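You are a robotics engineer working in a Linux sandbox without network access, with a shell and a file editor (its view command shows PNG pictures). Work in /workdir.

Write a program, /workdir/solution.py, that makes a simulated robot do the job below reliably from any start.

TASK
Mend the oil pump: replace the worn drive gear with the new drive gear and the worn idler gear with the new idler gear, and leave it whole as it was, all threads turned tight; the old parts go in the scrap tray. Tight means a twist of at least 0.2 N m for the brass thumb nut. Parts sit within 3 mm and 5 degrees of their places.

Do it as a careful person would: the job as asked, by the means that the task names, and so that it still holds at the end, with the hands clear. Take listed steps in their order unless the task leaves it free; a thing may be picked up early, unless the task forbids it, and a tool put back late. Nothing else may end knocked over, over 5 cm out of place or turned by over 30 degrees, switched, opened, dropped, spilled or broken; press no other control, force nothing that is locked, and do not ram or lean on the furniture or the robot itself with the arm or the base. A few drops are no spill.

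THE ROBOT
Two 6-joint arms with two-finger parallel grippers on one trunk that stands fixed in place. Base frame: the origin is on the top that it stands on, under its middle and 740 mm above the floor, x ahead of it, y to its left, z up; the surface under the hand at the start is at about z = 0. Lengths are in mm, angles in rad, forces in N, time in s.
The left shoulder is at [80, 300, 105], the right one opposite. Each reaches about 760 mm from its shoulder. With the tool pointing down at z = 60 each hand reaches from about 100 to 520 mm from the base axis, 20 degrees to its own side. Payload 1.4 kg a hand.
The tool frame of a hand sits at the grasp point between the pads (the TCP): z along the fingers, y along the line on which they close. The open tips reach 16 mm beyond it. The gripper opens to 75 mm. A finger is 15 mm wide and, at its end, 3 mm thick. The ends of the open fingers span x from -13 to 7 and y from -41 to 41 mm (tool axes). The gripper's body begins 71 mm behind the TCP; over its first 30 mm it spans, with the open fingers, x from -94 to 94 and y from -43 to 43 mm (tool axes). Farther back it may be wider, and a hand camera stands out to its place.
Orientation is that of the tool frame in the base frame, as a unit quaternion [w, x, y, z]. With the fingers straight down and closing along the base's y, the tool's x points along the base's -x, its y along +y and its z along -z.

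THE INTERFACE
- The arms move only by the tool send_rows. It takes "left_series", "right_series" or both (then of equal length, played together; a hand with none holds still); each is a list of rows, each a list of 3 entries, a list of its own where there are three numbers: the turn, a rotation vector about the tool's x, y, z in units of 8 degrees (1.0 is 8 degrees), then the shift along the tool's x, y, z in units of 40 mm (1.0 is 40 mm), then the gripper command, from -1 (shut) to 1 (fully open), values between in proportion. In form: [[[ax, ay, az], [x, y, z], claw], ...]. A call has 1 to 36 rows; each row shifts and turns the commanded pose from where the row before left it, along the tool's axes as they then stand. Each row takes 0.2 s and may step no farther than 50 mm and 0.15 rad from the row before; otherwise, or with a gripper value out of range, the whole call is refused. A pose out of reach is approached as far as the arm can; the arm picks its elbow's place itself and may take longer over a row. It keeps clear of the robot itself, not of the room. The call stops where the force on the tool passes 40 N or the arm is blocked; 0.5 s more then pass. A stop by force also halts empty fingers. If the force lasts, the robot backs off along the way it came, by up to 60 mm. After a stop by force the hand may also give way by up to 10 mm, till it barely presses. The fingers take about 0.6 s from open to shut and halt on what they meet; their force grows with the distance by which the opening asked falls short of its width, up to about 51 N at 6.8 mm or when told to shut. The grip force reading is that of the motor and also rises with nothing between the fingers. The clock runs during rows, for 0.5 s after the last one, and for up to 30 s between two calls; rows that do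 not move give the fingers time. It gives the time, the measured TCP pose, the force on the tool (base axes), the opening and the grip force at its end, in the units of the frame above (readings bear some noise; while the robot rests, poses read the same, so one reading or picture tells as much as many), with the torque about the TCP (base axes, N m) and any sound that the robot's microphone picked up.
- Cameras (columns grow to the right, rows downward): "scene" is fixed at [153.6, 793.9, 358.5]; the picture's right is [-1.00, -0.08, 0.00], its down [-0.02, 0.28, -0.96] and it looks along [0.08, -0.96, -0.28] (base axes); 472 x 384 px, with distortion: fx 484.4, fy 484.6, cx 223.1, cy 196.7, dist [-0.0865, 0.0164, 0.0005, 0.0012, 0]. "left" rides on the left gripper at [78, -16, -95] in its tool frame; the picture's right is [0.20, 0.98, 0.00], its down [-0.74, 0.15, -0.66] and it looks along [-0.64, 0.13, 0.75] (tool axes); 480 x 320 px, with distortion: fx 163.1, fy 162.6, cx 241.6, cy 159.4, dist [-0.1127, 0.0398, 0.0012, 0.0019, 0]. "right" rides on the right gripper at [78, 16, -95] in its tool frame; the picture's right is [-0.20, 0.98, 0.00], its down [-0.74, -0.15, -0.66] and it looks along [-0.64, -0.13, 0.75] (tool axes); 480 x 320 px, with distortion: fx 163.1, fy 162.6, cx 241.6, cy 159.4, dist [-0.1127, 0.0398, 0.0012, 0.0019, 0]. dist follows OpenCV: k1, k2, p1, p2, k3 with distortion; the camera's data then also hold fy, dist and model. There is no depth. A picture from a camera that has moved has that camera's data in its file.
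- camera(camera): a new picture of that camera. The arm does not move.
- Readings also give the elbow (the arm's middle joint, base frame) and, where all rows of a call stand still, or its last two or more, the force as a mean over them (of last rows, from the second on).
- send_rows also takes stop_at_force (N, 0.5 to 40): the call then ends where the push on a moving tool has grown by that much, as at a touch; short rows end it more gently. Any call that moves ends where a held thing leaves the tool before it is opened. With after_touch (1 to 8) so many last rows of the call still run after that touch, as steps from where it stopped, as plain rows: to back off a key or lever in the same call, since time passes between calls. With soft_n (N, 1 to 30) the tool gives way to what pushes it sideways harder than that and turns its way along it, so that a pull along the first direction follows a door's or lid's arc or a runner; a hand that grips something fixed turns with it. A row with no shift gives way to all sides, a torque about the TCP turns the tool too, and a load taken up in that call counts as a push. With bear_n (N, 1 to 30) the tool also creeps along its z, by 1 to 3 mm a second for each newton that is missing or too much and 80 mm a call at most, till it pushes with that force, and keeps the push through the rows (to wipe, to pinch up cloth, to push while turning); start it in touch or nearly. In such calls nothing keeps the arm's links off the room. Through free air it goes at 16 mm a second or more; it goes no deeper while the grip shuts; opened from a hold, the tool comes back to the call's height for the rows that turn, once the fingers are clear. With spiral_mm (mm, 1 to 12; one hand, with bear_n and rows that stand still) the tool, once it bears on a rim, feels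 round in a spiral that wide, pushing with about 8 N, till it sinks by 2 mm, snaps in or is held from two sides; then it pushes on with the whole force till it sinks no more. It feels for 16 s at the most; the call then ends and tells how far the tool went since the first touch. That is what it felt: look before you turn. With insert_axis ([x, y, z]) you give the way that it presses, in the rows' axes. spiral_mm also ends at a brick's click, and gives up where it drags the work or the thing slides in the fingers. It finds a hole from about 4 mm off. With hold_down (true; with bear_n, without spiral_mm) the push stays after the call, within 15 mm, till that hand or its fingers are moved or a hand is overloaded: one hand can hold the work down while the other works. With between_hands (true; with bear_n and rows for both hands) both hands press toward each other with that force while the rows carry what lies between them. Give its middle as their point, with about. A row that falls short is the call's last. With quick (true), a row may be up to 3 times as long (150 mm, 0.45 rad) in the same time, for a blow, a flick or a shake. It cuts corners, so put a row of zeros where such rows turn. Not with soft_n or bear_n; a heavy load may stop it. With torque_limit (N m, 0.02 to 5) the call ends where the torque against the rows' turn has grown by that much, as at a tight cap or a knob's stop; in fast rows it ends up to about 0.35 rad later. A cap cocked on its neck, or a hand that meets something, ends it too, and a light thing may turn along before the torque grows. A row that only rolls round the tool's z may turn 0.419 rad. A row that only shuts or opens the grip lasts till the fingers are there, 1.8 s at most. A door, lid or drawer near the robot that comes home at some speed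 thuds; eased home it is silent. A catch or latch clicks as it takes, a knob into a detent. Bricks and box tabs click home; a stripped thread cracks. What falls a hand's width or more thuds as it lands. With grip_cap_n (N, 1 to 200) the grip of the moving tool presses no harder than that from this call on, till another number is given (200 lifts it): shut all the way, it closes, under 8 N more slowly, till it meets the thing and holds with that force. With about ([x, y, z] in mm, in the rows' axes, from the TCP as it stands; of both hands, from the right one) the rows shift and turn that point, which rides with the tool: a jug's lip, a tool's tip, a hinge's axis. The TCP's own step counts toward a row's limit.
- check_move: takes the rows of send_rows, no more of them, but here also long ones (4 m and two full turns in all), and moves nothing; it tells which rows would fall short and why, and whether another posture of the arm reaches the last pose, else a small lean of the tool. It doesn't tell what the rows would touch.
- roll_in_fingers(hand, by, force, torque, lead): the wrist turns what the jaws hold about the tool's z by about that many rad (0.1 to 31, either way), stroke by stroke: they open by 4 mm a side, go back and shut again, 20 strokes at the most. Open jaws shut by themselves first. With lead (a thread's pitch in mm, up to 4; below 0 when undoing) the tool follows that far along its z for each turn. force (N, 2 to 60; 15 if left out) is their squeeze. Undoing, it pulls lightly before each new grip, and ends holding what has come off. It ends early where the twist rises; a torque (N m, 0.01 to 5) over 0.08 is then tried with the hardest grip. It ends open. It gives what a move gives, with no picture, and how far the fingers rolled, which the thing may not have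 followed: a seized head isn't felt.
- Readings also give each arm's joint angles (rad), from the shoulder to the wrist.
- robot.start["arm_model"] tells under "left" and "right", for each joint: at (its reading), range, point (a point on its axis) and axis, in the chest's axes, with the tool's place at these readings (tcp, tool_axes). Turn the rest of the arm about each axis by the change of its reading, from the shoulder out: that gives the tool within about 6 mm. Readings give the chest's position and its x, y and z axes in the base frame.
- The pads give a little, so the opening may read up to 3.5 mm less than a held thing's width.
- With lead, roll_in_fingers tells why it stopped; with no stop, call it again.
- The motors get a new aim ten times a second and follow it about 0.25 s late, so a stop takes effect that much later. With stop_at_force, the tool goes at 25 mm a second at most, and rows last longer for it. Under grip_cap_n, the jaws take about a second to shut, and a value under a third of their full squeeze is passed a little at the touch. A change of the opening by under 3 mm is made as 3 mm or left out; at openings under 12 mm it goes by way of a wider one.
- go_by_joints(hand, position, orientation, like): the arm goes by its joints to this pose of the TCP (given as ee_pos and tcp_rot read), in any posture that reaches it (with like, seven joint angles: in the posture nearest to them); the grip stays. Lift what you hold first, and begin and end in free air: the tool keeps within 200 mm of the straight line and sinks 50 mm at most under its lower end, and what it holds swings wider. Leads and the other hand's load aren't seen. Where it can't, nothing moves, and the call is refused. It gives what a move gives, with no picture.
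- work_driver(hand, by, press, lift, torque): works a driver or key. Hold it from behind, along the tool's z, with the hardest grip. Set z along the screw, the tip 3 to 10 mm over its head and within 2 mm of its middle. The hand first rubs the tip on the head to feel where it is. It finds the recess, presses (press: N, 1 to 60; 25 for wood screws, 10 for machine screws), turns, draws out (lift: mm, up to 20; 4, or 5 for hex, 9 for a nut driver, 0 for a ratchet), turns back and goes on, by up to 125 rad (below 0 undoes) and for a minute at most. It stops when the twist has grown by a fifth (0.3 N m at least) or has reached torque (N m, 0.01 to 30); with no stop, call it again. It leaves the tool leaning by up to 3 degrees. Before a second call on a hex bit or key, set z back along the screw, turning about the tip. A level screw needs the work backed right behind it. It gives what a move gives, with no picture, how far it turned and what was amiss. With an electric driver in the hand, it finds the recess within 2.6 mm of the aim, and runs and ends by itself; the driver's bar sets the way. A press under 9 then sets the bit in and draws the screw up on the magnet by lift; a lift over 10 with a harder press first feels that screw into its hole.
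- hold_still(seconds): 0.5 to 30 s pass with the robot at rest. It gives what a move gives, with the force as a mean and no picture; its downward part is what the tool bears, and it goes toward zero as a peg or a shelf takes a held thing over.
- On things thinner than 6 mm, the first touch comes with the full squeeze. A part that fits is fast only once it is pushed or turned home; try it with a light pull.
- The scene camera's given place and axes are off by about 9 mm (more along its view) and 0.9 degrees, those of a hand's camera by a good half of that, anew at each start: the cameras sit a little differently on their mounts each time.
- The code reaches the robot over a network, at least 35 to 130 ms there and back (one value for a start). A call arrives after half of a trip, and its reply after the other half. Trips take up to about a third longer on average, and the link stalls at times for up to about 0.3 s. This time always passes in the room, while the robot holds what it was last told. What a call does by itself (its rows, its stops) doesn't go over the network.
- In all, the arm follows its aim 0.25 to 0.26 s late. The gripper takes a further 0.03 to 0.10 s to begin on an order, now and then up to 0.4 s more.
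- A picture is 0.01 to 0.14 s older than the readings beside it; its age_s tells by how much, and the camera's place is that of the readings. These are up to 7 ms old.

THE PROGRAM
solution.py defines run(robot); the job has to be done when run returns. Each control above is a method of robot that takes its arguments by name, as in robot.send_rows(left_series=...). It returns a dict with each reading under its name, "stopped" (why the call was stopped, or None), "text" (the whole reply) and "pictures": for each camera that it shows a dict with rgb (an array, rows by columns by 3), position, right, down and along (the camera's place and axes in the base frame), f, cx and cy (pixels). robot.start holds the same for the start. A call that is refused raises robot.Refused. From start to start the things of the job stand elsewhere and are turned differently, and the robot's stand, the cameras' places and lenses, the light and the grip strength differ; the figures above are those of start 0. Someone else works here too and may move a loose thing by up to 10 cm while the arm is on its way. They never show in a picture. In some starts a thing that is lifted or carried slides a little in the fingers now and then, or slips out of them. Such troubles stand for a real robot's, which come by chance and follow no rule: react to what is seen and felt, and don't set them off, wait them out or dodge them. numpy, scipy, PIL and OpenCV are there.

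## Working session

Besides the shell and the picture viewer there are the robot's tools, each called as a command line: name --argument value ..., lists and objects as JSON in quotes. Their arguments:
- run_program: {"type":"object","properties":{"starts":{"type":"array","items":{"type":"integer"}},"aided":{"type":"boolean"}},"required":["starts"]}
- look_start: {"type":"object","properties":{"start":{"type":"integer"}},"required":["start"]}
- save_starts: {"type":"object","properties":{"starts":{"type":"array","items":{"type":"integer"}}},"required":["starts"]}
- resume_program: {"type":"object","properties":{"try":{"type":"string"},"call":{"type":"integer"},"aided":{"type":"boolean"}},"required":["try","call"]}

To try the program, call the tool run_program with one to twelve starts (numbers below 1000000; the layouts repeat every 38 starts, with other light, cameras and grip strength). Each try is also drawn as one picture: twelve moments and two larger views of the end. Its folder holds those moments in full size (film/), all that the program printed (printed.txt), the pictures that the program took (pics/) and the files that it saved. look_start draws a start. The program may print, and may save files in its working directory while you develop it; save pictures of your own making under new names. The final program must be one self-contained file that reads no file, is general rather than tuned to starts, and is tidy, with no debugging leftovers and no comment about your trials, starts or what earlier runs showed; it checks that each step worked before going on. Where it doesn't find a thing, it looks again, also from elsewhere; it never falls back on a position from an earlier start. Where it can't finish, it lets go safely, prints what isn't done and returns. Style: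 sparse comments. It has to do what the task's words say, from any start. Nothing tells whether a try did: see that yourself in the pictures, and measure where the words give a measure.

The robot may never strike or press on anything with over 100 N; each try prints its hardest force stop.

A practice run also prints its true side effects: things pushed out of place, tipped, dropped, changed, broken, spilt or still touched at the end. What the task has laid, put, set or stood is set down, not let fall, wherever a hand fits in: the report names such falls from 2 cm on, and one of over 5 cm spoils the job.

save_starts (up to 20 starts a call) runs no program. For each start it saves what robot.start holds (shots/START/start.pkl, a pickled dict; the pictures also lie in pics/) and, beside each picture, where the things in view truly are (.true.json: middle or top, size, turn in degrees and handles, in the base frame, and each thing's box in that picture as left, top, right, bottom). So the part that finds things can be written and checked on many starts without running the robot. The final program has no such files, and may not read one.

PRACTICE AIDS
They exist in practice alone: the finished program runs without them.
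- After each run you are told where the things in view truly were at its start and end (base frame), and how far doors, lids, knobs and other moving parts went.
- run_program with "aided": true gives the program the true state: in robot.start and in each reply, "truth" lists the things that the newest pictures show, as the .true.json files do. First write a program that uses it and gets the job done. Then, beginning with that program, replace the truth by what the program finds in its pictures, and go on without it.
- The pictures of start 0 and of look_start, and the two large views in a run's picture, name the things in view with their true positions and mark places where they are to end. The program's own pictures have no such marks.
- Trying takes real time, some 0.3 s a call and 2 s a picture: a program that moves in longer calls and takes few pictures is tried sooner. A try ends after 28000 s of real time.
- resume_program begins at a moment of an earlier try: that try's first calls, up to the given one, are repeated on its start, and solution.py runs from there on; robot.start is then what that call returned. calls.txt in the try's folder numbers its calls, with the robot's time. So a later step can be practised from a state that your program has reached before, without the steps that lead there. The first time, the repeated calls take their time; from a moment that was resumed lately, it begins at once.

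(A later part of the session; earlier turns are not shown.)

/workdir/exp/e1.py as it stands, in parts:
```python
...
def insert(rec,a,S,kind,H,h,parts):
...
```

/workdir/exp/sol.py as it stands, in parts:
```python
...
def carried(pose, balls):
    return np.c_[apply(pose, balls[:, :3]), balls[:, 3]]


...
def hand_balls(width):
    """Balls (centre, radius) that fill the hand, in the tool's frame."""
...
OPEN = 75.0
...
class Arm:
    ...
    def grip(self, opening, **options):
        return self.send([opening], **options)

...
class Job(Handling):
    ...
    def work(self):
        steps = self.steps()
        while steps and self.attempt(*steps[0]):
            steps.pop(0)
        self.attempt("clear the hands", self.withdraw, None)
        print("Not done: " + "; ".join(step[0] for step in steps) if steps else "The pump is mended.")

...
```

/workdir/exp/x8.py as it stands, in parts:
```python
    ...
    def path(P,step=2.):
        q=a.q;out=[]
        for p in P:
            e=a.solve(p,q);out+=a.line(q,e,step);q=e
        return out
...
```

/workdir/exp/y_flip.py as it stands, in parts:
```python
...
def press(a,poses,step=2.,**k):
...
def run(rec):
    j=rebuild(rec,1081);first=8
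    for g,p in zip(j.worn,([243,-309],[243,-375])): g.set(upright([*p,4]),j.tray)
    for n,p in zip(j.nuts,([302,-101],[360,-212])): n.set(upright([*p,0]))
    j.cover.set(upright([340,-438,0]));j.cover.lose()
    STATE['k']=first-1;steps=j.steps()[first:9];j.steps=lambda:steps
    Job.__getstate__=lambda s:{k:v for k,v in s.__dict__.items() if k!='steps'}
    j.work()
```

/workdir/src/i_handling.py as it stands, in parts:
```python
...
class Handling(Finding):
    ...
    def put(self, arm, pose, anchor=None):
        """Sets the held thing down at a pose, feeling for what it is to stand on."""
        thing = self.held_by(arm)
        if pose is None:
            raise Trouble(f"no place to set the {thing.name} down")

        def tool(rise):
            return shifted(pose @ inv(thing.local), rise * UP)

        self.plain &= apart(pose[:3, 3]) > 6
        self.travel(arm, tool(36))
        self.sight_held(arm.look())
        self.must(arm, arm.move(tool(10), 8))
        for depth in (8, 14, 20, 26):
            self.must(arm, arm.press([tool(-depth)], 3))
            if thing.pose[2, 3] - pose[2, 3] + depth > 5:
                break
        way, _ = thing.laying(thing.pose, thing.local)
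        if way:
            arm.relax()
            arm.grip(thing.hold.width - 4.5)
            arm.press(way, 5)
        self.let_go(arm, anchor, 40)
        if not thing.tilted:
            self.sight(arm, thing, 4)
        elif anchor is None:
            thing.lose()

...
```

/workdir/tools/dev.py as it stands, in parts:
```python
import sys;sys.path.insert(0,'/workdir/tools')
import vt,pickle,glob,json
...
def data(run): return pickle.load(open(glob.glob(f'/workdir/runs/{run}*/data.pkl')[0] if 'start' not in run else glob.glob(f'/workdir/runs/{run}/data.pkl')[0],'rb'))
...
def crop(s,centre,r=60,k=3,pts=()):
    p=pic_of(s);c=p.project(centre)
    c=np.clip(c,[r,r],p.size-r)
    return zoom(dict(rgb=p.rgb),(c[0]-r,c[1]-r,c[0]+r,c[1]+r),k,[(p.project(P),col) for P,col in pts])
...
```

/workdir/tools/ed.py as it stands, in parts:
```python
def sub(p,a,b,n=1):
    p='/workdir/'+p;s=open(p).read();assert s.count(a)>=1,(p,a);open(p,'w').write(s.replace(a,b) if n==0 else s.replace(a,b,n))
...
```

```bash
cd /workdir && cut -c1-210 runs/073_start1081/log.txt | head -120
```

```text
[3 1111] STEP put the cover on
[24 1154]   judge #6 cover [ 304. -440.    0.] 1 1.9s spare -0.11 [0.24 0.14 0.24] [ 308. -435.    7.] tilt 6 [0. 0. 0. 0.]
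[24 1154]   judge #6 cover [ 304. -440.    0.] 3 11.5s spare 0.39 [0.57 0.81 0.76] [ 344. -443.    7.] tilt 178 [0. 0. 0. 0.]
[24 1154]  FOUND [('cover', array([ 344., -443.,    7.]), 178, 'NoneType', 'T[340.0, -438.0] z0.0 y-165.0 t180')]
[24 1154]  choose cover None 0.0s
[24 1154]  choose cover ('right', 0.0, 0.7, 54, 0, 0, 0) 1.2s
[27 1176]   sight #7 cover 0.62 [ 344.7 -437.3   14.1    0.3   -1.4  -80.2] d [ 1.2  5.2 -3.4] T[340.0, -438.0] z0.0 y-165.0 t180
[30 1179]   sight #8 cover 0.70 [ 345.4 -436.6   15.2   -0.8   -1.5 -159.9] d [0.7 0.7 1.2] T[340.0, -438.0] z0.0 y-165.0 t180
[36 1187]   sight #9 cover 0.80 [ 344.7 -437.8   16.1   -0.8   -1.4 -162.8] d [-0.7 -1.2  0.8] T[340.0, -438.0] z0.0 y-165.0 t180
[37 1188]  closed cover 53.8 [-2.8 -1.9  8.8]
[39 1191]   held #10 0.80 [-11.3   0.    7.2] d [-0.2 -0.1  0.2 -0.2 -0.  -0.1] at [ 341.8 -433.1   54.8   -1.8   -0.6  111.5] w 53.8 T[336.0, -434.0] z37.0 y-165.0 t179
[39 1191]  put right (array([ 202.6, -596.3,   70.3,  -36.9,  -40.1,  137.9]), 72)
[41 1198]   held #11 0.75 [-11.2  -0.1   7.5] d [ 0.1 -0.1  0.3 -0.2  0.2  0.2] at [ 200.8 -595.7  101.7  -37.5  -39.9  137.6] w 53.8 T[189.0, -601.0] z26.0 y47.0 t75
[43 1202]   press [ 202.9 -599.8   73.4  -35.9  -40.1  138.8] [0.6 1.6 4. ] T[191.0, -605.0] z0.0 y47.0 t72
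[45 1204]   pivot start [ 205.2 -596.7   87.3  -35.7  -40.4   48.9] [-0.4 -0.3 -1.1] 53.8 30.9 T[191.0, -605.0] z0.0 y47.0 t72
[48 1206]   pivot #13 True [ 0.8 -2.1  6.9 -1.1  0.1  0.4] [-3.1 -0.9  1.5] 53.8 T[202.0, -595.0] z0.0 y50.0 t73
[50 1207]   pivot #14 True [ 1.9 -7.3 15.  -3.6  2.2  1.6] [-3.7  0.4  3.8] 53.8 T[213.0, -590.0] z0.0 y51.0 t72
[52 1210]   pivot #15 True [-0.7 -9.7 27.1 -5.5  3.9  2.5] [ 1.6 -1.5  4.8] 53.8 T[219.0, -584.0] z0.0 y51.0 t73
[54 1212]   pivot #16 True [ -6.6 -15.7  42.5  -8.7   5.5   2.3] [ 2.  -0.2  9.4] 53.8 T[220.0, -582.0] z0.0 y55.0 t77
[56 1216]   pivot #17 True [-17.  -26.4  59.3 -13.    7.6   1. ] [-0.4  0.  16.9] 53.8 T[213.0, -589.0] z-1.0 y86.0 t86
[56 1216]  let go [ 226.7 -581.3   72.7  -36.8  -43.6  143.3] [-0.4  0.  16.9]
[80 1263]   judge #24 cover [ 100. -552.    0.] 1 1.9s spare 0.08 [0.35 0.42 0.44] [ 119. -571.   15.] tilt 4 [0. 0. 0. 0.]
[80 1263]   judge #24 cover [ 100. -552.    0.] 3 11.6s spare 0.47 [0.78 0.8  0.79] [ 117. -570.   12.] tilt 177 [0. 0. 0. 0.]
[80 1263]  FOUND [('cover', array([ 117., -570.,   12.]), 177, 'NoneType', 'T[117.0, -564.0] z0.0 y136.0 t180')]
[82 1263]  choose cover None 0.0s
[82 1263]  choose cover ('right', 3.14, 0.7, 54, 0, 0, 0) 0.3s
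[85 1285]   sight #25 cover 0.29 [ 117.7 -569.6   21.7   -2.5   -1.9   27.8] d [0. 0. 0.] T[117.0, -564.0] z0.0 y136.0 t180
[85 1285] PRINT Trying to put the cover on: the cover is not where it was
[108 1330]   judge #32 cover [ 100. -552.    0.] 1 1.8s spare 0.01 [0.31 0.32 0.36] [ 116. -572.   17.] tilt 5 [0. 0. 0. 0.]
[108 1330]   judge #32 cover [ 100. -552.    0.] 3 11.4s spare 0.45 [0.8  0.74 0.78] [ 117. -570.   11.] tilt 177 [0. 0. 0. 0.]
[108 1330]  FOUND [('cover', array([ 117., -570.,   11.]), 177, 'NoneType', 'T[117.0, -564.0] z0.0 y136.0 t180')]
[110 1330]  choose cover None 0.0s
[110 1330]  choose cover ('right', 3.14, 0.7, 54, 0, 0, 0) 0.3s
[113 1352]   sight #33 cover 0.65 [ 122.  -568.3   20.5   -2.7   -1.9   22.5] d [ 4.2  1.5 -0.9] T[117.0, -564.0] z0.0 y136.0 t180
[116 1355]   sight #34 cover 0.56 [ 122.3 -568.4   20.4   -2.7   -1.6   16.3] d [ 0.4 -0.1 -0.1] T[117.0, -564.0] z0.0 y136.0 t180
[122 1363]   sight #35 cover 0.68 [ 122.3 -568.1   21.3   -2.4   -1.7   25.6] d [-0.   0.3  0.8] T[117.0, -564.0] z0.0 y136.0 t180
[123 1365]  closed cover 53.8 [-2.7  0.1  9.9]
[125 1368]   held #36 0.86 [-10.7  -0.2   8.3] d [ 0.4 -0.2  0.2 -0.3  0.1  0.5] at [ 111.6 -554.9   61.8   -2.6   -0.8  -11.1] w 53.8 T[106.0, -550.0] z40.0 y136.0 t179
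[125 1368]  put right (array([360. , -14.4,  70.3,  48.6, -24.7,  62.5]), 72)
[128 1380]   held #37 0.73 [-10.4  -0.2   8.2] d [ 0.3  0.  -0.1 -0.2  0.2  0.1] at [358.5 -13.9 101.8  48.8 -25.3  62.6] w 53.8 T[366.0, -19.0] z27.0 y148.0 t73
[130 1383]   press [360.7 -11.8  72.   48.3 -24.4  63.3] [-1.1  0.1  1.9] T[369.0, -18.0] z0.0 y149.0 t71
[132 1385]   pivot start [356.9 -10.   85.9  48.1 -23.5 153.5] [-0.2  1.3 -1.1] 53.8 31.7 T[369.0, -18.0] z0.0 y149.0 t71
[135 1386]   pivot #39 True [ 1.6  1.2  8.   0.8 -1.   0.1] [ 0.7 -2.8  1.4] 53.8 T[358.0, -10.0] z0.0 y152.0 t71
[137 1388]   pivot #40 True [ 5.6 -1.4 16.9 -1.4 -3.6  0.5] [ 2.  -4.2  3. ] 53.8 T[349.0, -5.0] z0.0 y151.0 t71
[139 1390]   pivot #41 True [ 9.7 -2.  30.2 -1.3 -6.2  0.9] [1.3 1.8 4.5] 53.8 T[343.0, 0.0] z0.0 y154.0 t72
[141 1393]   pivot #42 True [15.8 -3.6 46.2 -1.8 -9.4  0.9] [0.6 0.9 8.1] 53.8 T[340.0, 4.0] z0.0 y160.0 t78
[143 1396]   pivot #43 True [ 28.6 -10.9  63.3  -2.9 -13.5  -0.4] [ 1.9 -0.8 13.5] 53.8 T[349.0, -2.0] z-1.0 y-162.0 t87
[143 1396]  let go [335.1   5.6  73.9  50.9 -25.2  67.4] [ 1.9 -0.8 13.5]
[167 1439]   judge #50 cover [408. -36.   0.] 1 1.9s spare -0.05 [0.24 0.25 0.3 ] [444. -37.  19.] tilt 3 [0.72 0.   0.72 0.  ]
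[167 1439]   judge #50 cover [408. -36.   0.] 3 10.6s spare -0.05 [0.52 0.38 0.21] [406. -62.  24.] tilt 47 [0. 0. 0. 0.]
[167 1439]   judge #50 cover [408. -36.   0.] 2 10.3s spare -0.02 [0.52 0.38 0.29] [398. -61.  11.] tilt 139 [0. 0. 0. 0.]
[176 1476]   judge #53 cover [404. -40.   0.] 1 1.9s spare -0.11 [0.27 0.24 0.25] [442. -57.  21.] tilt 1 [0.55 0.36 0.55 0.36]
[176 1476]   judge #53 cover [404. -40.   0.] 3 12.0s spare -0.03 [0.55 0.43 0.2 ] [408. -64.  21.] tilt 46 [0. 0. 0. 0.]
[176 1476]   judge #53 cover [404. -40.   0.] 2 10.2s spare -0.02 [0.47 0.47 0.26] [398. -60.  12.] tilt 136 [0. 0. 0. 0.]
[185 1518]   judge #56 cover [388. -56.   0.] 1 1.6s spare -0.12 [0.2  0.22 0.18] [362. -62.  12.] tilt 1 [0. 0. 0. 0.]
[185 1518]   judge #56 cover [388. -56.   0.] 3 10.3s spare 0.23 [0.66 0.45 0.53] [354. -89.   5.] tilt 178 [0. 0. 0. 0.]
[185 1518]  FOUND [('cover', array([354., -89.,   5.]), 178, 'NoneType', 'T[353.0, 0.0] z0.0 y-138.0 t90')]
[185 1518]  choose cover None 0.0s
[185 1518]  choose cover ('right', 0.0, 0.6, 54, 0, 0, 0) 0.5s
[188 1537]   sight #57 cover 0.37 [347.1 -85.2   4.4   1.5   2.  133.7] d [ -6.5   3.8 -10.9] T[353.0, 0.0] z0.0 y-138.0 t90
[191 1540]   sight #58 cover 0.44 [347.8 -84.9  15.    1.6   2.  131.9] d [ 0.8  0.3 10.6] T[353.0, 0.0] z0.0 y-138.0 t90
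[199 1550]   sight #59 cover 0.33 [348.4 -85.2  15.7   1.6   1.9 129.8] d [ 0.5 -0.4  0.6] T[353.0, 0.0] z0.0 y-138.0 t90
[200 1551]  closed cover 53.8 [-1.8 -0.5 11.3]
[202 1554]   held #60 0.49 0.74 0.29 0.32 [-7.  -0.6  4.7] d [ 2.4 -0.7 -4.2 -0.4  1.8  1. ] at [342.7 -90.7  57.6  -0.8   0.5 -33.9] w 53.8 T[353.0, 0.0] z0.0 y-138.0 t90
[202 1554]  put right (array([ 196.5, -486.9,   70.3,   53.6,   10. ,  -78.7]), 72)
[205 1565]   held #61 0.78 [-6.8 -0.2  4.5] d [ 0.2  0.4 -0.2 -0.2  0.3 -0.3] at [ 195.3 -489.6  102.5   53.8   10.7  -79.4] w 53.8 T[353.0, 0.0] z0.0 y-138.0 t90
[207 1568]   press [ 195.7 -485.7   66.7   53.8   10.8  -79.3] [1.2 2.1 1. ] T[353.0, 0.0] z0.0 y-138.0 t90
[208 1570]   press [ 195.1 -486.8   68.3   53.7   10.7  -78.5] [1.3 3.4 2.9] T[353.0, 0.0] z0.0 y-138.0 t90
[210 1571]   pivot start [ 193.6 -487.2   77.4   52.8   10.5 -170.4] [-0.1  0.9 -1.6] 53.8 50.8 T[353.0, 0.0] z0.0 y-138.0 t90
[213 1573]   pivot #63 True [ 2.  -2.5  5.3 -0.5 -0.4 -0.5] [2.4 1.4 1.2] 53.8 T[353.0, 0.0] z0.0 y-138.0 t90
[215 1575]   pivot #64 True [ 4.1 -4.1 12.1  2.3 -2.4 -2.2] [1.3 0.  2.8] 53.8 T[353.0, 0.0] z0.0 y-138.0 t90
[217 1577]   pivot #65 True [ 8.3 -1.6 22.6  3.2 -5.5 -3.3] [-0.1 -2.8  4.6] 53.8 T[353.0, 0.0] z0.0 y-138.0 t90
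[219 1580]   pivot #66 True [15.8  0.  36.3  3.6 -9.3 -4.2] [-4.  -0.9 12.5] 53.8 T[353.0, 0.0] z0.0 y-138.0 t90
[221 1583]   pivot #67 True [ 28.9   2.7  54.1   3.3 -14.9  -4.5] [-5.3 -1.3 20.2] 53.8 T[353.0, 0.0] z0.0 y-138.0 t90
[221 1583]  let go [ 166.9 -495.3   65.    56.4    7.   -81.9] [-5.3 -1.3 20.2]
[245 1631]   judge #74 cover [ 180. -600.    0.] 1 1.8s spare -0.03 [0.3  0.19 0.37] [ 146. -578.   22.] tilt 3 [0. 0. 0. 0.]
[245 1631]   judge #74 cover [ 180. -600.    0.] 3 11.4s spare 0.23 [0.47 0.41 0.76] [ 145. -576.   15.] tilt 178 [0. 0. 0. 0.]
[245 1631]  FOUND [('cover', array([ 145., -576.,   15.]), 178, 'NoneType', 'T[353.0, 0.0] z0.0 y-138.0 t90')]
[245 1631]  choose cover None 0.0s
[245 1631]  choose cover ('right', 0.0, -0.6, 54, 0, 0, 0) 1.6s
[248 1653]   sight #75 cover 0.67 [ 143.4 -572.4   23.5    1.2    0.9  172.3] d [-1.7  4.3 -1.7] T[353.0, 0.0] z0.0 y-138.0 t90
[248 1653] PRINT Trying to put the cover on: the cover is the other way round
[250 1656]  choose cover None 0.0s
[250 1656]  choose cover ('right', 0.0, -0.6, 54, 0, 0, 0) 1.5s
[254 1669]   sight #76 cover 0.91 [ 140.  -575.2   24.     1.2    0.9  174.4] d [-3.4 -2.8  0.5] T[353.0, 0.0] z0.0 y-138.0 t90
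[257 1672]   sight #77 cover 0.88 [ 140.  -574.6   23.8    1.1    0.9  177.9] d [-0.   0.6 -0.2] T[353.0, 0.0] z0.0 y-138.0 t90
[263 1679]   sight #78 cover 0.90 [ 140.4 -574.2   23.5    0.9    0.9 -173.9] d [ 0.4  0.4 -0.3] T[353.0, 0.0] z0.0 y-138.0 t90
[264 1681]  closed cover 53.8 [ 2.7  1.3 10.3]
[266 1684]   held #79 0.89 [7.8 0.  7.6] d [-0.3  0.  -0.2  0.   0.4  0.2] at [ 142.4 -576.8   60.     1.     0.1  111.9] w 53.8 T[353.0, 0.0] z0.0 y-138.0 t90
[266 1684]  put right (array([ 384. , -504.5,   70.3,   53. ,   12.7,  103.7]), 72)
[268 1691]   held #80 0.82 [7.5 0.  7.7] d [-0.3  0.   0.   0.   0.4  0.1] at [ 382.4 -503.4  103.1   53.6   11.9  104.4] w 53.8 T[353.0, 0.0] z0.0 y-138.0 t90
[270 1695]   press [ 384.8 -504.4   66.1   52.7   13.2  104. ] [-1.2 -0.3  2.4] T[353.0, 0.0] z0.0 y-138.0 t90
[271 1696]   press [ 386.5 -505.6   65.4   52.5   13.4  103.4] [-1.5  0.4  4. ] T[353.0, 0.0] z0.0 y-138.0 t90
[273 1698]   pivot start [ 381.3 -506.    75.2   53.9   13.4   12.6] [ 0.2  0.4 -1.4] 53.8 50.8 T[353.0, 0.0] z0.0 y-138.0 t90
[276 1699]   pivot #82 True [ 2.5 -0.1  8.2 -0.9 -1.1  0.6] [ 0.9  0.6 -1.4] 53.8 T[353.0, 0.0] z0.0 y-138.0 t90
[278 1701]   pivot #83 True [10.7 -3.8 17.7 -2.  -3.5  2. ] [1.5 3.  3.1] 53.8 T[353.0, 0.0] z0.0 y-138.0 t90
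[280 1703]   pivot #84 True [19.7 -1.6 31.1 -2.8 -7.1  3.6] [1.5 2.5 4.3] 53.8 T[353.0, 0.0] z0.0 y-138.0 t90
[282 1706]   pivot #85 True [ 33.6   1.4  46.5  -1.5 -11.6   5.1] [0.3 3.7 9.9] 53.8 T[353.0, 0.0] z0.0 y-138.0 t90
[284 1710]   pivot #86 True [ 48.3   3.3  63.5   0.7 -15.5   4.1] [-2.3  4.7 17.6] 53.8 T[353.0, 0.0] z0.0 y-138.0 t90
[284 1710]  let go [ 376.9 -517.8   67.3   54.3   17.3  103. ] [-2.3  4.7 17.6]
[308 1756]   judge #93 cover [ 316. -516.    0.] 1 1.8s spare 0.43 [0.74 0.75 0.77] [ 308. -522.    9.] tilt 2 [2.99 0.   2.99 0.  ]
[308 1756]  FOUND [('cover', array([ 308., -522.,    9.]), 2, 'NoneType', 'T[353.0, 0.0] z0.0 y-138.0 t90')]
[308 1756]  choose cover None 0.0s
[308 1756]  choose cover ('right', 3.14, 0.0, 54, 0, 0, 0) 1.0s
[311 1766]   sight #94 cover 0.72 [ 308.3 -518.    -0.7    0.9    1.6   84.4] d [ 0.4  3.8 -0. ] T[353.0, 0.0] z0.0 y-138.0 t90
[314 1768]   sight #95 cover 0.72 [ 308.1 -517.7   -0.7    0.8    1.7   84.4] d [-0.2  0.3 -0. ] T[353.0, 0.0] z0.0 y-138.0 t90
[316 1771]   sight #96 cover 0.74 [ 307.7 -518.    -0.6    0.8    1.5   84.3] d [-0.4 -0.3  0.1] T[353.0, 0.0] z0.0 y-138.0 t90
[317 1772]  closed cover 53.4 [ 1.4 -0.3  1.1]
[319 1775]   held #97 0.74 [ 0.4  0.  19.4] d [-0.  -0.  -0.2 -0.  -0.  -0.1] at [ 309.5 -517.5   32.9    0.6    1.6   84.5] w 53.4 T[353.0, 0.0] z0.0 y-138.0 t90
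[319 1775]  put right (array([292., -20.,   0.,   0.,  -0.,  37.]), 0)
[321 1781]   held #98 0.70 [ 0.5 -0.  19.3] d [ 0.1 -0.  -0.1 -0.   0.2  0. ] at [291.2 -18.3  37.5   0.3  -0.5  37.2] w 53.4 T[353.0, 0.0] z0.0 y-138.0 t90
[323 1785]   press [291.9 -19.4   0.   -0.3  -0.4  37.3] [-1.3 -0.4  7.2] T[353.0, 0.0] z0.0 y-138.0 t90
[323 1785]  let go [291.9 -19.4   0.   -0.3  -0.4  37.3] [-1.3 -0.4  7.2]
[327 1790]   sight #99 cover 0.75 [292.3 -19.5   0.3  -0.4  -0.2  37.4] d [ 0.8 -0.2 -0.4] T[353.0, 0.0] z0.0 y-138.0 t90
[327 1790]  choose cover ('right', 0.0, 0.0, 54, 0, 0, 0) 0.0s
[330 1798]   sight #100 cover 0.70 [290.7 -18.8   2.3  -0.1  -0.6  37.4] d [-1.7  0.7  2. ] T[353.0, 0.0] z0.0 y-138.0 t90
[333 1801]   sight #101 cover 0.69 [290.4 -18.8   2.2   0.1  -0.8  37.5] d [-0.3 -0.  -0.1] T[353.0, 0.0] z0.0 y-138.0 t90
[339 1808]   sight #102 cover 0.73 [290.3 -18.8   2.    0.2  -0.9  37.4] d [-0.  -0.  -0.2] T[353.0, 0.0] z0.0 y-138.0 t90
[340 1810]  closed cover 53.4 [-0.2  0.9  0.7]
[342 1812]   held #103 0.70 [-1.4 -0.1 18.9] d [-0.2 -0.1 -0.3  0.   0.  -0.1] at [290.8 -17.8  36.    0.5  -0.9  37.5] w 53.4 T[353.0, 0.0] z0.0 y-138.0 t90
```

```bash
cd /workdir && python3 - <<'EOF'
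import sys;sys.path.insert(0,'/workdir/tools')
from ed import *
sub('src/i_handling.py','''            arm.grip(thing.hold.width - 4.5)
            arm.press(way, 5)
''','''            try:
                arm.grip(0.0, grip_cap_n=5)
                arm.press(way, 5)
            finally:
                arm.grip(OPEN, grip_cap_n=200)
''')
sub('exp/y_flip.py','''    j.work()''','''    j.TRIES=3;j.work()''')
EOF
python3 tools/build.py y_flip
```

```text
(no output)
```

resume_program --try "071_start1081" --call 603 --aided true

```text
start 1081: the program ran to its end; ended at 1709 s after 296 calls; force stops 0; side effects: none; picture: runs/074_start1081/film.png
truly, at the start (base frame, mm): new drive gear middle [3.0, 90.0, 34.0], turned -14.0 degrees; new idler gear middle [84.0, 72.0, 25.0], turned -159.0 degrees; pump cover middle [170.0, -100.0, 79.0], turned -90.0 degrees; brass thumb nut middle [170.0, -38.0, 95.0], turned -90.0 degrees; brass thumb nut middle [170.0, -162.0, 95.0], turned -90.0 degrees; worn drive gear middle [170.0, -84.0, 69.0], turned -90.0 degrees; scrap tray top [238.0, -338.0, 4.0], turned -60.0 degrees; leaflet middle [530.0, -186.0, 133.0], turned -86.0 degrees; scrap tray middle [238.0, -338.0, 15.0], turned -60.0 degrees
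truly, at the end (base frame, mm): new drive gear middle [170.0, -84.0, 69.0], turned -53.0 degrees; new idler gear middle [170.0, -116.0, 60.0], turned -145.0 degrees; pump cover middle [170.0, -100.0, 79.0], turned -89.0 degrees; brass thumb nut middle [300.0, -99.0, 8.0], turned 76.0 degrees; brass thumb nut middle [358.0, -210.0, 8.0], turned -40.0 degrees; worn drive gear middle [240.0, -307.0, 38.0], turned 153.0 degrees; worn idler gear middle [240.0, -373.0, 29.0], turned -141.0 degrees; scrap tray top [238.0, -338.0, 4.0], turned -60.0 degrees; scrap tray middle [238.0, -338.0, 15.0], turned -60.0 degrees; exhaust valve box middle [-90.0, -500.0, 14.0], turned -96.0 degrees; leaflet middle [530.0, -186.0, 133.0], turned -86.0 degrees
Trying to put the cover on: the cover is not where it was
Trying to put the cover on: the cover is not where it was
The pump is mended.
```

```bash
cd /workdir && cut -c1-190 $(ls -d runs/07*_start1081 | tail -1)/log.txt | grep -v "sight\|judge\|choose cover None" | head -60
```

```text
[3 1111] STEP put the cover on
[24 1155]  FOUND [('cover', array([ 344., -442.,    7.]), 179, 'NoneType', 'T[340.0, -438.0] z0.0 y-165.0 t180')]
[24 1155]  choose cover ('right', 3.14, 0.7, 54, 0, 0, 0) 1.3s
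[35 1189]  closed cover 53.8 [-1.7 -0.8  7.9]
[37 1192]   held #10 0.78 [-11.1   0.2   7.1] d [-0.9  0.2  1.   0.4  0.1  0.9] at [ 341.8 -434.1   55.4   -1.7   -0.3  -83.4] w 53.8 T[337.0, -435.0] z38.0 y-165.0 t179
[37 1192]  put right (array([ 202.5, -596.2,   70.3,  -37. ,  -40. ,  -42.1]), 72)
[39 1199]   held #11 0.77 [-11.2   0.    7.6] d [-0.  -0.2  0.5  0.1  0.3  0.2] at [ 201.4 -595.7  101.8  -37.6  -39.8  -42.6] w 53.8 T[189.0, -601.0] z26.0 y48.0 t75
[41 1202]   press [ 203.9 -599.2   73.5  -35.9  -40.   -40.8] [0.8 0.5 3.9] T[190.0, -605.0] z0.0 y49.0 t72
[43 1204]   pivot start [ 206.  -596.8   87.3  -35.7  -40.1   48.6] [-1.5 -0.2 -1.9] 54.1 7.3 T[190.0, -605.0] z0.0 y49.0 t72
[46 1206]   pivot #13 True [ 1.9  0.4  2.6 -0.6 -0.6  0.2] [-2.7 -0.2 -0.1] 54.1 T[204.0, -593.0] z0.0 y48.0 t62
[48 1208]   pivot #14 True [ 2.6 -2.1  2.3 -0.4 -0.2  0.6] [ 0.8  0.  -1. ] 54.1 T[214.0, -584.0] z0.0 y48.0 t48
[50 1209]   pivot #15 True [ 0.5 -0.1 -3.4  0.4 -0.1  0.1] [ 2.3 -1.6 -1.6] 54.1 T[222.0, -573.0] z0.0 y47.0 t29
[52 1211]   pivot #16 True [-1.1 -0.9 -1.4  0.1  0.1 -0.2] [ 4.  -0.9 -2.3] 54.1 T[229.0, -565.0] z0.0 y47.0 t18
[54 1212]   pivot #17 True [-1.5 -0.1 -0.8 -0.3 -0.   0.1] [ 3.1 -0.8 -1. ] 54.1 T[233.0, -559.0] z0.0 y48.0 t6
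[55 1213]  let go [ 246.4 -551.9   13.6  -35.8  -40.3  -40. ] [ 2.6 -0.3 -0.7]
[79 1263]  FOUND [('cover', array([ 229., -573.,   -2.]), 179, 'NoneType', 'T[234.0, -559.0] z0.0 y48.0 t0')]
[79 1263]  choose cover ('right', 0.0, 0.8, 54, 0, 0, 0) 1.2s
[82 1283] PRINT Trying to put the cover on: the cover is not where it was
[105 1330]  FOUND [('cover', array([ 229., -573.,   -1.]), 178, 'NoneType', 'T[234.0, -559.0] z0.0 y48.0 t0')]
[105 1330]  choose cover ('right', 3.14, -0.6, 54, 0, 0, 0) 1.2s
[132 1385]  closed cover 53.4 [-0.3  0.8 14.4]
[134 1388]   held #37 0.74 [ 5.   0.  12.1] d [-0.4  0.1  0.1  0.   0.4 -0.1] at [ 237.1 -561.9   52.9    1.3    0.9  -71.2] w 53.4 T[235.0, -559.0] z39.0 y48.0 t0
[134 1388]  put right (array([ 360. ,  -14.3,   70.3,   48.6,  -24.7, -116.2]), 72)
[136 1396]   held #38 0.76 [ 4.6  0.  12.4] d [-0.4 -0.   0.2 -0.   0.6  0.1] at [ 358.7  -11.9  101.9   49.   -25.1 -116.2] w 53.4 T[356.0, -13.0] z25.0 y150.0 t104
[138 1399]   press [ 363.1  -12.4   74.3   48.1  -24.6 -114.6] [-0.3 -1.4  3.1] T[362.0, -15.0] z0.0 y156.0 t107
[140 1401]   pivot start [354.4  -7.8  82.8  49.9 -24.3 -24. ] [-0.6  2.1  0.1] 54.1 7.3 T[363.0, -15.0] z0.0 y155.0 t108
[143 1403]   pivot #40 True [ 3.5 -0.5  6.9  0.3 -0.9 -0.1] [ 1.9 -3.5  0.2] 54.1 T[353.0, -9.0] z-1.0 y155.0 t115
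[145 1405]   pivot #41 True [ 5.5 -0.4  8.1 -1.6 -2.2  0.8] [ 1.9 -0.2  5.3] 53.8 T[345.0, -4.0] z0.0 y153.0 t130
[147 1407]   pivot #42 True [ 6.2 -2.2  4.3 -0.2 -1.  -0.2] [ 1.3  4.3 -0.3] 54.1 T[337.0, -1.0] z0.0 y152.0 t151
[149 1408]   pivot #43 True [ 2.  -0.8  0.3 -0.1  0.2  0. ] [-0.2  3.2 -1.4] 54.1 T[327.0, 3.0] z0.0 y152.0 t168
[151 1410]   pivot #44 True [ 3.6 -1.6  3.1 -0.1 -0.5  0.1] [ 0.7  3.2 -1.1] 54.1 T[327.0, 3.0] z0.0 y152.0 t179
[152 1411]  let go [ 314.9   15.3    9.4   48.1  -23.9 -113.1] [ 0.9  3.5 -0.4]
[176 1455]  FOUND [('cover', array([328.,   7.,  12.]), 179, 'NoneType', 'T[327.0, 3.0] z0.0 y152.0 t180')]
[176 1455]  choose cover ('left', 0.0, 0.7, 54, 0, 0, 0) 2.5s
[180 1483] PRINT Trying to put the cover on: the cover is not where it was
[203 1524]  FOUND [('cover', array([327.,  -3.,   6.]), 179, 'NoneType', 'T[327.0, 3.0] z0.0 y152.0 t180')]
[203 1524]  choose cover ('right', 3.14, 0.6, 54, 0, 0, 0) 2.2s
[213 1559]  closed cover 53.8 [-3.3 -0.  10.2]
[215 1562]   held #63 0.77 [-10.2  -0.1   7.7] d [ 0.6 -0.  -0.  -0.7  0.1  0.7] at [328.5   4.1  62.6  -0.1   0.5 137.9] w 53.8 T[327.0, 3.0] z40.0 y152.0 t180
[215 1562]  put right (array([ 196.6, -487.2,   70.3,   53.6,    9.7,   98.5]), 72)
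[218 1573]   held #64 0.76 [-11.7  -0.2   8. ] d [-1.5 -0.1  0.4  0.1 -1.9 -0.2] at [ 194.6 -489.9  102.4   54.4   10.8   97.3] w 53.8 T[196.0, -492.0] z32.0 y175.0 t73
[220 1577]   press [ 194.6 -486.4   80.    53.8   10.    98.3] [-0.3  0.3  4.6] T[197.0, -490.0] z13.0 y179.0 t71
[222 1579]   pivot start [ 189.7 -487.1   95.9   54.4    9.8 -173.1] [-0.4  0.  -1.3] 54.1 6.7 T[197.0, -490.0] z13.0 y180.0 t71
[225 1581]   pivot #66 True [ 1.5 -0.1  3.4 -1.7  0.6  1.2] [ 2.7  0.9 -0.1] 54.1 T[181.0, -491.0] z5.0 y176.0 t73
[227 1582]   pivot #67 True [ 0.6 -3.9  3.8  0.6 -0.6 -1. ] [-0.1 -0.1  1.1] 54.1 T[165.0, -498.0] z-1.0 y-178.0 t66
[229 1584]   pivot #68 True [ 0.8 -0.4 -0.3  0.7 -0.6 -0.6] [-1.4 -2.4 -1.6] 54.1 T[154.0, -495.0] z-1.0 y-172.0 t42
[231 1586]   pivot #69 True [-0.1 -0.9 -1.7 -0.1  0.1 -0.2] [-2.2 -2.7 -0.6] 54.1 T[143.0, -497.0] z-1.0 y-171.0 t26
[233 1587]   pivot #70 True [ 0.4  0.3 -1.4 -0.1  0.2 -0.2] [-1.3 -1.2 -1.9] 54.1 T[139.0, -495.0] z-1.0 y-169.0 t11
[234 1588]  let go [ 127.5 -497.8   15.5   51.9    9.4   98.3] [-1.6 -1.1  0.1]
[259 1645]  FOUND [('cover', array([ 138., -506.,    9.]), 3, 'NoneType', 'T[138.0, -501.0] z0.0 y-165.0 t0')]
[260 1645]  choose cover ('right', 0.0, 0.0, 54, 0, 0, 0) 0.0s
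[270 1666]  closed cover 53.4 [-1.1  0.3 -0.2]
[272 1668]   held #81 0.71 [-2.3 -0.1 18.2] d [-0.2 -0.1 -0.1 -0.  -0.2  0. ] at [ 140.8 -504.7   36.6    1.5    1.7  -75. ] w 53.4 T[139.0, -502.0] z35.0 y-165.0 t0
[274 1674]   pump #82 0.85 [ 1.1 -2.  -0.9 -0.5 -0.1 -0.2]
[274 1674]   held #82 0.72 [-2.3 -0.1 18. ] d [ 0.1  0.  -0.1 -0.  -0.  -0. ] at [ 173.2 -104.2  123.4    0.6   -0.3    0.1] w 53.4 T[170.0, -100.0] z123.0 y-90.0 t1
[277 1676]   pump #83 0.86 [ 0.1 -0.3 -0.2 -0.1 -0.1 -0. ]
[277 1676]   held #83 0.72 [-2.2 -0.  18. ] d [ 0.1  0.  -0.1 -0.1  0.1  0. ] at [ 172.7 -102.5  112.9    0.1   -0.4   -0.1] w 53.4 T[170.0, -98.0] z113.0 y-90.0 t0
[287 1691]    press [ 0.3  1.2 22.5 -0.5 -0.4  0.1] [-0.2 -1.3 -0.3]
[287 1691]   press [ 172.7 -102.5   91.5   -0.5   -0.4    0.3] [-0.2 -1.3 -0.3] T[169.0, -100.0] z92.0 y-90.0 t1
[288 1694]    press [ 0.5  0.9 -0.3  0.  -0.5  0.3] [0.2 2.3 8.8]
```

```bash
cd /workdir && grep "judge\|sight" runs/074_start1081/log.txt | cut -c1-170 | head -24; cat exp/harness.py | head -70
```

```text
[24 1155]   judge #6 cover [ 304. -440.    0.] 1 2.2s spare -0.10 [0.2  0.2  0.28] [ 317. -458.    9.] tilt 6 [0. 0. 0. 0.]
[24 1155]   judge #6 cover [ 304. -440.    0.] 3 13.6s spare 0.42 [0.64 0.8  0.78] [ 344. -442.    7.] tilt 179 [0. 0. 0. 0.]
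[27 1180]   sight #7 cover 0.61 [ 344.2 -438.1   14.3    0.3   -1.1  101.2] d [ 0.7  4.2 -3.2] T[340.0, -438.0] z0.0 y-165.0 t180
[30 1182]   sight #8 cover 0.59 [ 344.9 -437.7   14.8   -0.3   -1.1   46.6] d [0.7 0.4 0.5] T[340.0, -438.0] z0.0 y-165.0 t180
[34 1187]   sight #9 cover 0.63 [ 342.9 -438.    15.9   -0.7   -1.3   11.8] d [-2.1 -0.2  1. ] T[340.0, -438.0] z0.0 y-165.0 t180
[79 1263]   judge #24 cover [ 224. -600.    0.] 1 2.0s spare 0.12 [0.5  0.36 0.46] [ 235. -565.    7.] tilt 0 [2.27 0.   2.27 0.  ]
[79 1263]   judge #24 cover [ 224. -600.    0.] 3 11.7s spare 0.22 [0.74 0.61 0.28] [ 229. -573.   -2.] tilt 179 [0.38 0.   0.38 0.  ]
[82 1283]   sight #25 cover -0.09 [ 229.3 -573.2    8.2    1.3    0.7  -82.2] d [0. 0. 0.] T[234.0, -559.0] z0.0 y48.0 t0
[105 1330]   judge #32 cover [ 224. -600.    0.] 1 1.9s spare 0.15 [0.49 0.51 0.4 ] [ 233. -568.    5.] tilt 2 [2.9 0.  2.9 0. ]
[105 1330]   judge #32 cover [ 224. -600.    0.] 3 11.2s spare 0.24 [0.72 0.63 0.32] [ 229. -573.   -1.] tilt 178 [0.46 0.   0.46 0.  ]
[108 1354]   sight #33 cover 0.82 [ 236.9 -561.8   12.8    1.6    1.2  -67.5] d [ 8.1 11.9  3.4] T[234.0, -559.0] z0.0 y48.0 t0
[111 1356]   sight #34 cover 0.77 [ 236.2 -561.3   12.8    1.6    1.1  -68.3] d [-0.8  0.5 -0. ] T[234.0, -559.0] z0.0 y48.0 t0
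[121 1370]   sight #35 cover 0.75 [ 235.8 -562.2   12.6    1.5    1.   -70.6] d [-0.4 -0.9 -0.2] T[234.0, -559.0] z0.0 y48.0 t0
[131 1383]   sight #36 cover 0.75 [ 235.5 -562.2   12.4    1.5    1.   -72.2] d [-0.3  0.  -0.1] T[234.0, -559.0] z0.0 y48.0 t0
[176 1455]   judge #51 cover [304.  16.   0.] 1 2.0s spare 0.09 [0.38 0.43 0.4 ] [332.   5.  11.] tilt 2 [0. 0. 0. 0.]
[176 1455]   judge #51 cover [304.  16.   0.] 3 11.5s spare 0.51 [0.86 0.86 0.76] [328.   7.  12.] tilt 179 [0. 0. 0. 0.]
[180 1483]   sight #52 cover 0.15 [327.9   6.3  21.9  -0.3   1.4 -37. ] d [0. 0. 0.] T[327.0, 3.0] z0.0 y152.0 t180
[203 1524]   judge #59 cover [300.   8.   0.] 1 1.8s spare 0.04 [0.4  0.32 0.35] [327.  -2.  16.] tilt 1 [0. 0. 0. 0.]
[203 1524]   judge #59 cover [300.   8.   0.] 3 10.9s spare 0.41 [0.66 0.76 0.78] [327.  -3.   6.] tilt 179 [0. 0. 0. 0.]
[207 1552]   sight #60 cover 0.63 [330.2   5.4  21.8  -0.7  -0.7  27.6] d [3.4 7.8 5.4] T[327.0, 3.0] z0.0 y152.0 t180
[210 1555]   sight #61 cover 0.63 [328.9   6.1  21.5  -0.6  -0.6  19.6] d [-1.4  0.7 -0.3] T[327.0, 3.0] z0.0 y152.0 t180
[212 1557]   sight #62 cover 0.67 [328.6   5.4  22.1  -0.3  -0.3  13.1] d [-0.2 -0.8  0.6] T[327.0, 3.0] z0.0 y152.0 t180
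[259 1645]   judge #77 cover [ 148. -504.    0.] 1 1.7s spare 0.42 [0.73 0.77 0.73] [ 138. -506.    9.] tilt 3 [2.92 0.   2.92 0.  ]
[264 1659]   sight #78 cover 0.68 [ 140.5 -504.9    0.6    1.8    1.7  -74.7] d [3.2 1.8 1.5] T[138.0, -501.0] z0.0 y-165.0 t0
"""Development only: records calls, keeps checkpoints."""
import pickle,glob,os,json,traceback,numpy as np
np.set_printoptions(precision=2,suppress=True,linewidth=200)
DEG=np.array([1,1,1,57.296,57.296,57.296])
REC=None
def _rec(): return REC
class Rec:
    def __init__(s,robot):
        global REC
        REC=s;s.robot=robot;s.start=robot.start;s.Refused=robot.Refused;s.n=0;s.log=[];s.shots=[];s.truth={};s.last=None
        s.seen(robot.start)
    def __reduce__(s): return (_rec,())
    def seen(s,r):
        t=r.get('truth')
        if t: s.raw_truth=t
    def __getattr__(s,name):
        f=getattr(s.robot,name)
        def call(**k):
            r=f(**k);s.n+=1;s.seen(r)
            s.log.append((s.n,name,k,{a:b for a,b in r.items() if a!='pictures'}))
            if name!='camera' and 'time_s' in r: s.last=r
            return r
        return call
    def keep(s,tag,picture,**k):
        s.shots.append(dict(tag=tag,n=s.n,rgb=picture.rgb,pose=picture.pose.copy(),raw=dict(f=picture.focal[0],fy=picture.focal[1],cx=picture.centre[0],cy=picture.centre[1],dist=picture.dist),hand=list(picture.hand),truth=getattr(s,'raw_truth',None),**k))
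    def checkpoint(s,name,state):
        pickle.dump((s.n,state),open(f'ck_{name}.pkl','wb'));print('CHECKPOINT',name,'call',s.n)
    def restore(s,run,name):
        s.n,state=pickle.load(open(glob.glob(f'/workdir/runs/{run}*/ck_{name}.pkl')[0],'rb'));return state
    def save(s): pickle.dump(dict(log=s.log,shots=s.shots),open('data.pkl','wb'))
def guarded(f):
    def run(robot):
        rec=Rec(robot)
        try: f(rec)
        except Exception: print(traceback.format_exc())
        finally: rec.save()
    return run
def show(tag,a,goal=None):
    from sol import gap
    r=a.reply;h=a.side
    print(f"[{REC.n} {r['time_s']}] {tag} {h[0]}",a.pose[:3,3],'' if goal is None else gap(goal,a.pose)*DEG,'F',r[h+'_force'],r[h+'_torque'],'w',r[h+'_width'],r[h+'_grip_force'],r['stopped'] or '')
def extra(r):
    "the reply's text without the plain readings"
    return ' | '.join(l for l in r['text'].split('\n') if not l.startswith(('left_','right_','chest','time_s')))
def tr(*names):
    for t in REC.raw_truth:
        if any(n in t['name'] for n in names): print('      truth',t['name'],t.get('centre',t.get('top')),'yaw',t.get('yaw'),'tilt',t.get('tilt'),t.get('foot_top_z'))
```

```bash
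cd /workdir && cat > /tmp/s2.py <<'EOF'
import sys;sys.path.insert(0,'/workdir/tools')
from dev import *
d=data('074_start1081');S=d['shots']
ims=[crop(S[i],np.array([234,-559,10.]),70,2) for i in (22,23,24)]+[crop(S[i],np.array([327,3,10.]),70,2) for i in (49,50,51)][:1]
row2=[cv2.resize(S[i]['rgb'],(420,280)) for i in (64,65)];row2.append(np.zeros((280,280,3),np.uint8))
cv2.imwrite('/workdir/view/a.png',np.vstack([np.hstack(ims),np.hstack(row2)])[...,::-1])
for i in (12,39,65):
    t=S[i]['tool'];b=carried(t,hand_balls(54));low=b[:,2]-b[:,3];k=low.argmin();print(i,t[:3,3],t[:3,2],low[k],hand_balls(54)[k],b[k],S[i]['q'])
EOF
python3 /tmp/s2.py
```

```text
12 [ 204.91 -597.11   87.69] [-0.62 -0.7  -0.35] 21.78909122116614 [-82.5  42.5 -66.   11.5] [ 233.93 -501.36   33.29   11.5 ] [-0.59  0.5   2.02  1.02  2.77 -1.08]
39 [355.58  -7.93  83.34] [ 0.87 -0.42 -0.25] 3.0074244450610976 [  90.  -22. -110.   20.] [231.11  31.44  23.01  20.  ] [1.14 0.58 1.57 1.14 2.89 1.82]
65 [ 190.2  -487.88   96.  ] [ 0.95  0.17 -0.27] 14.795813092140868 [ -84.    0. -166.   45.] [  11.52 -524.93   59.8    45.  ] [-1.76  0.43  2.29  1.33  0.45  0.65]
```

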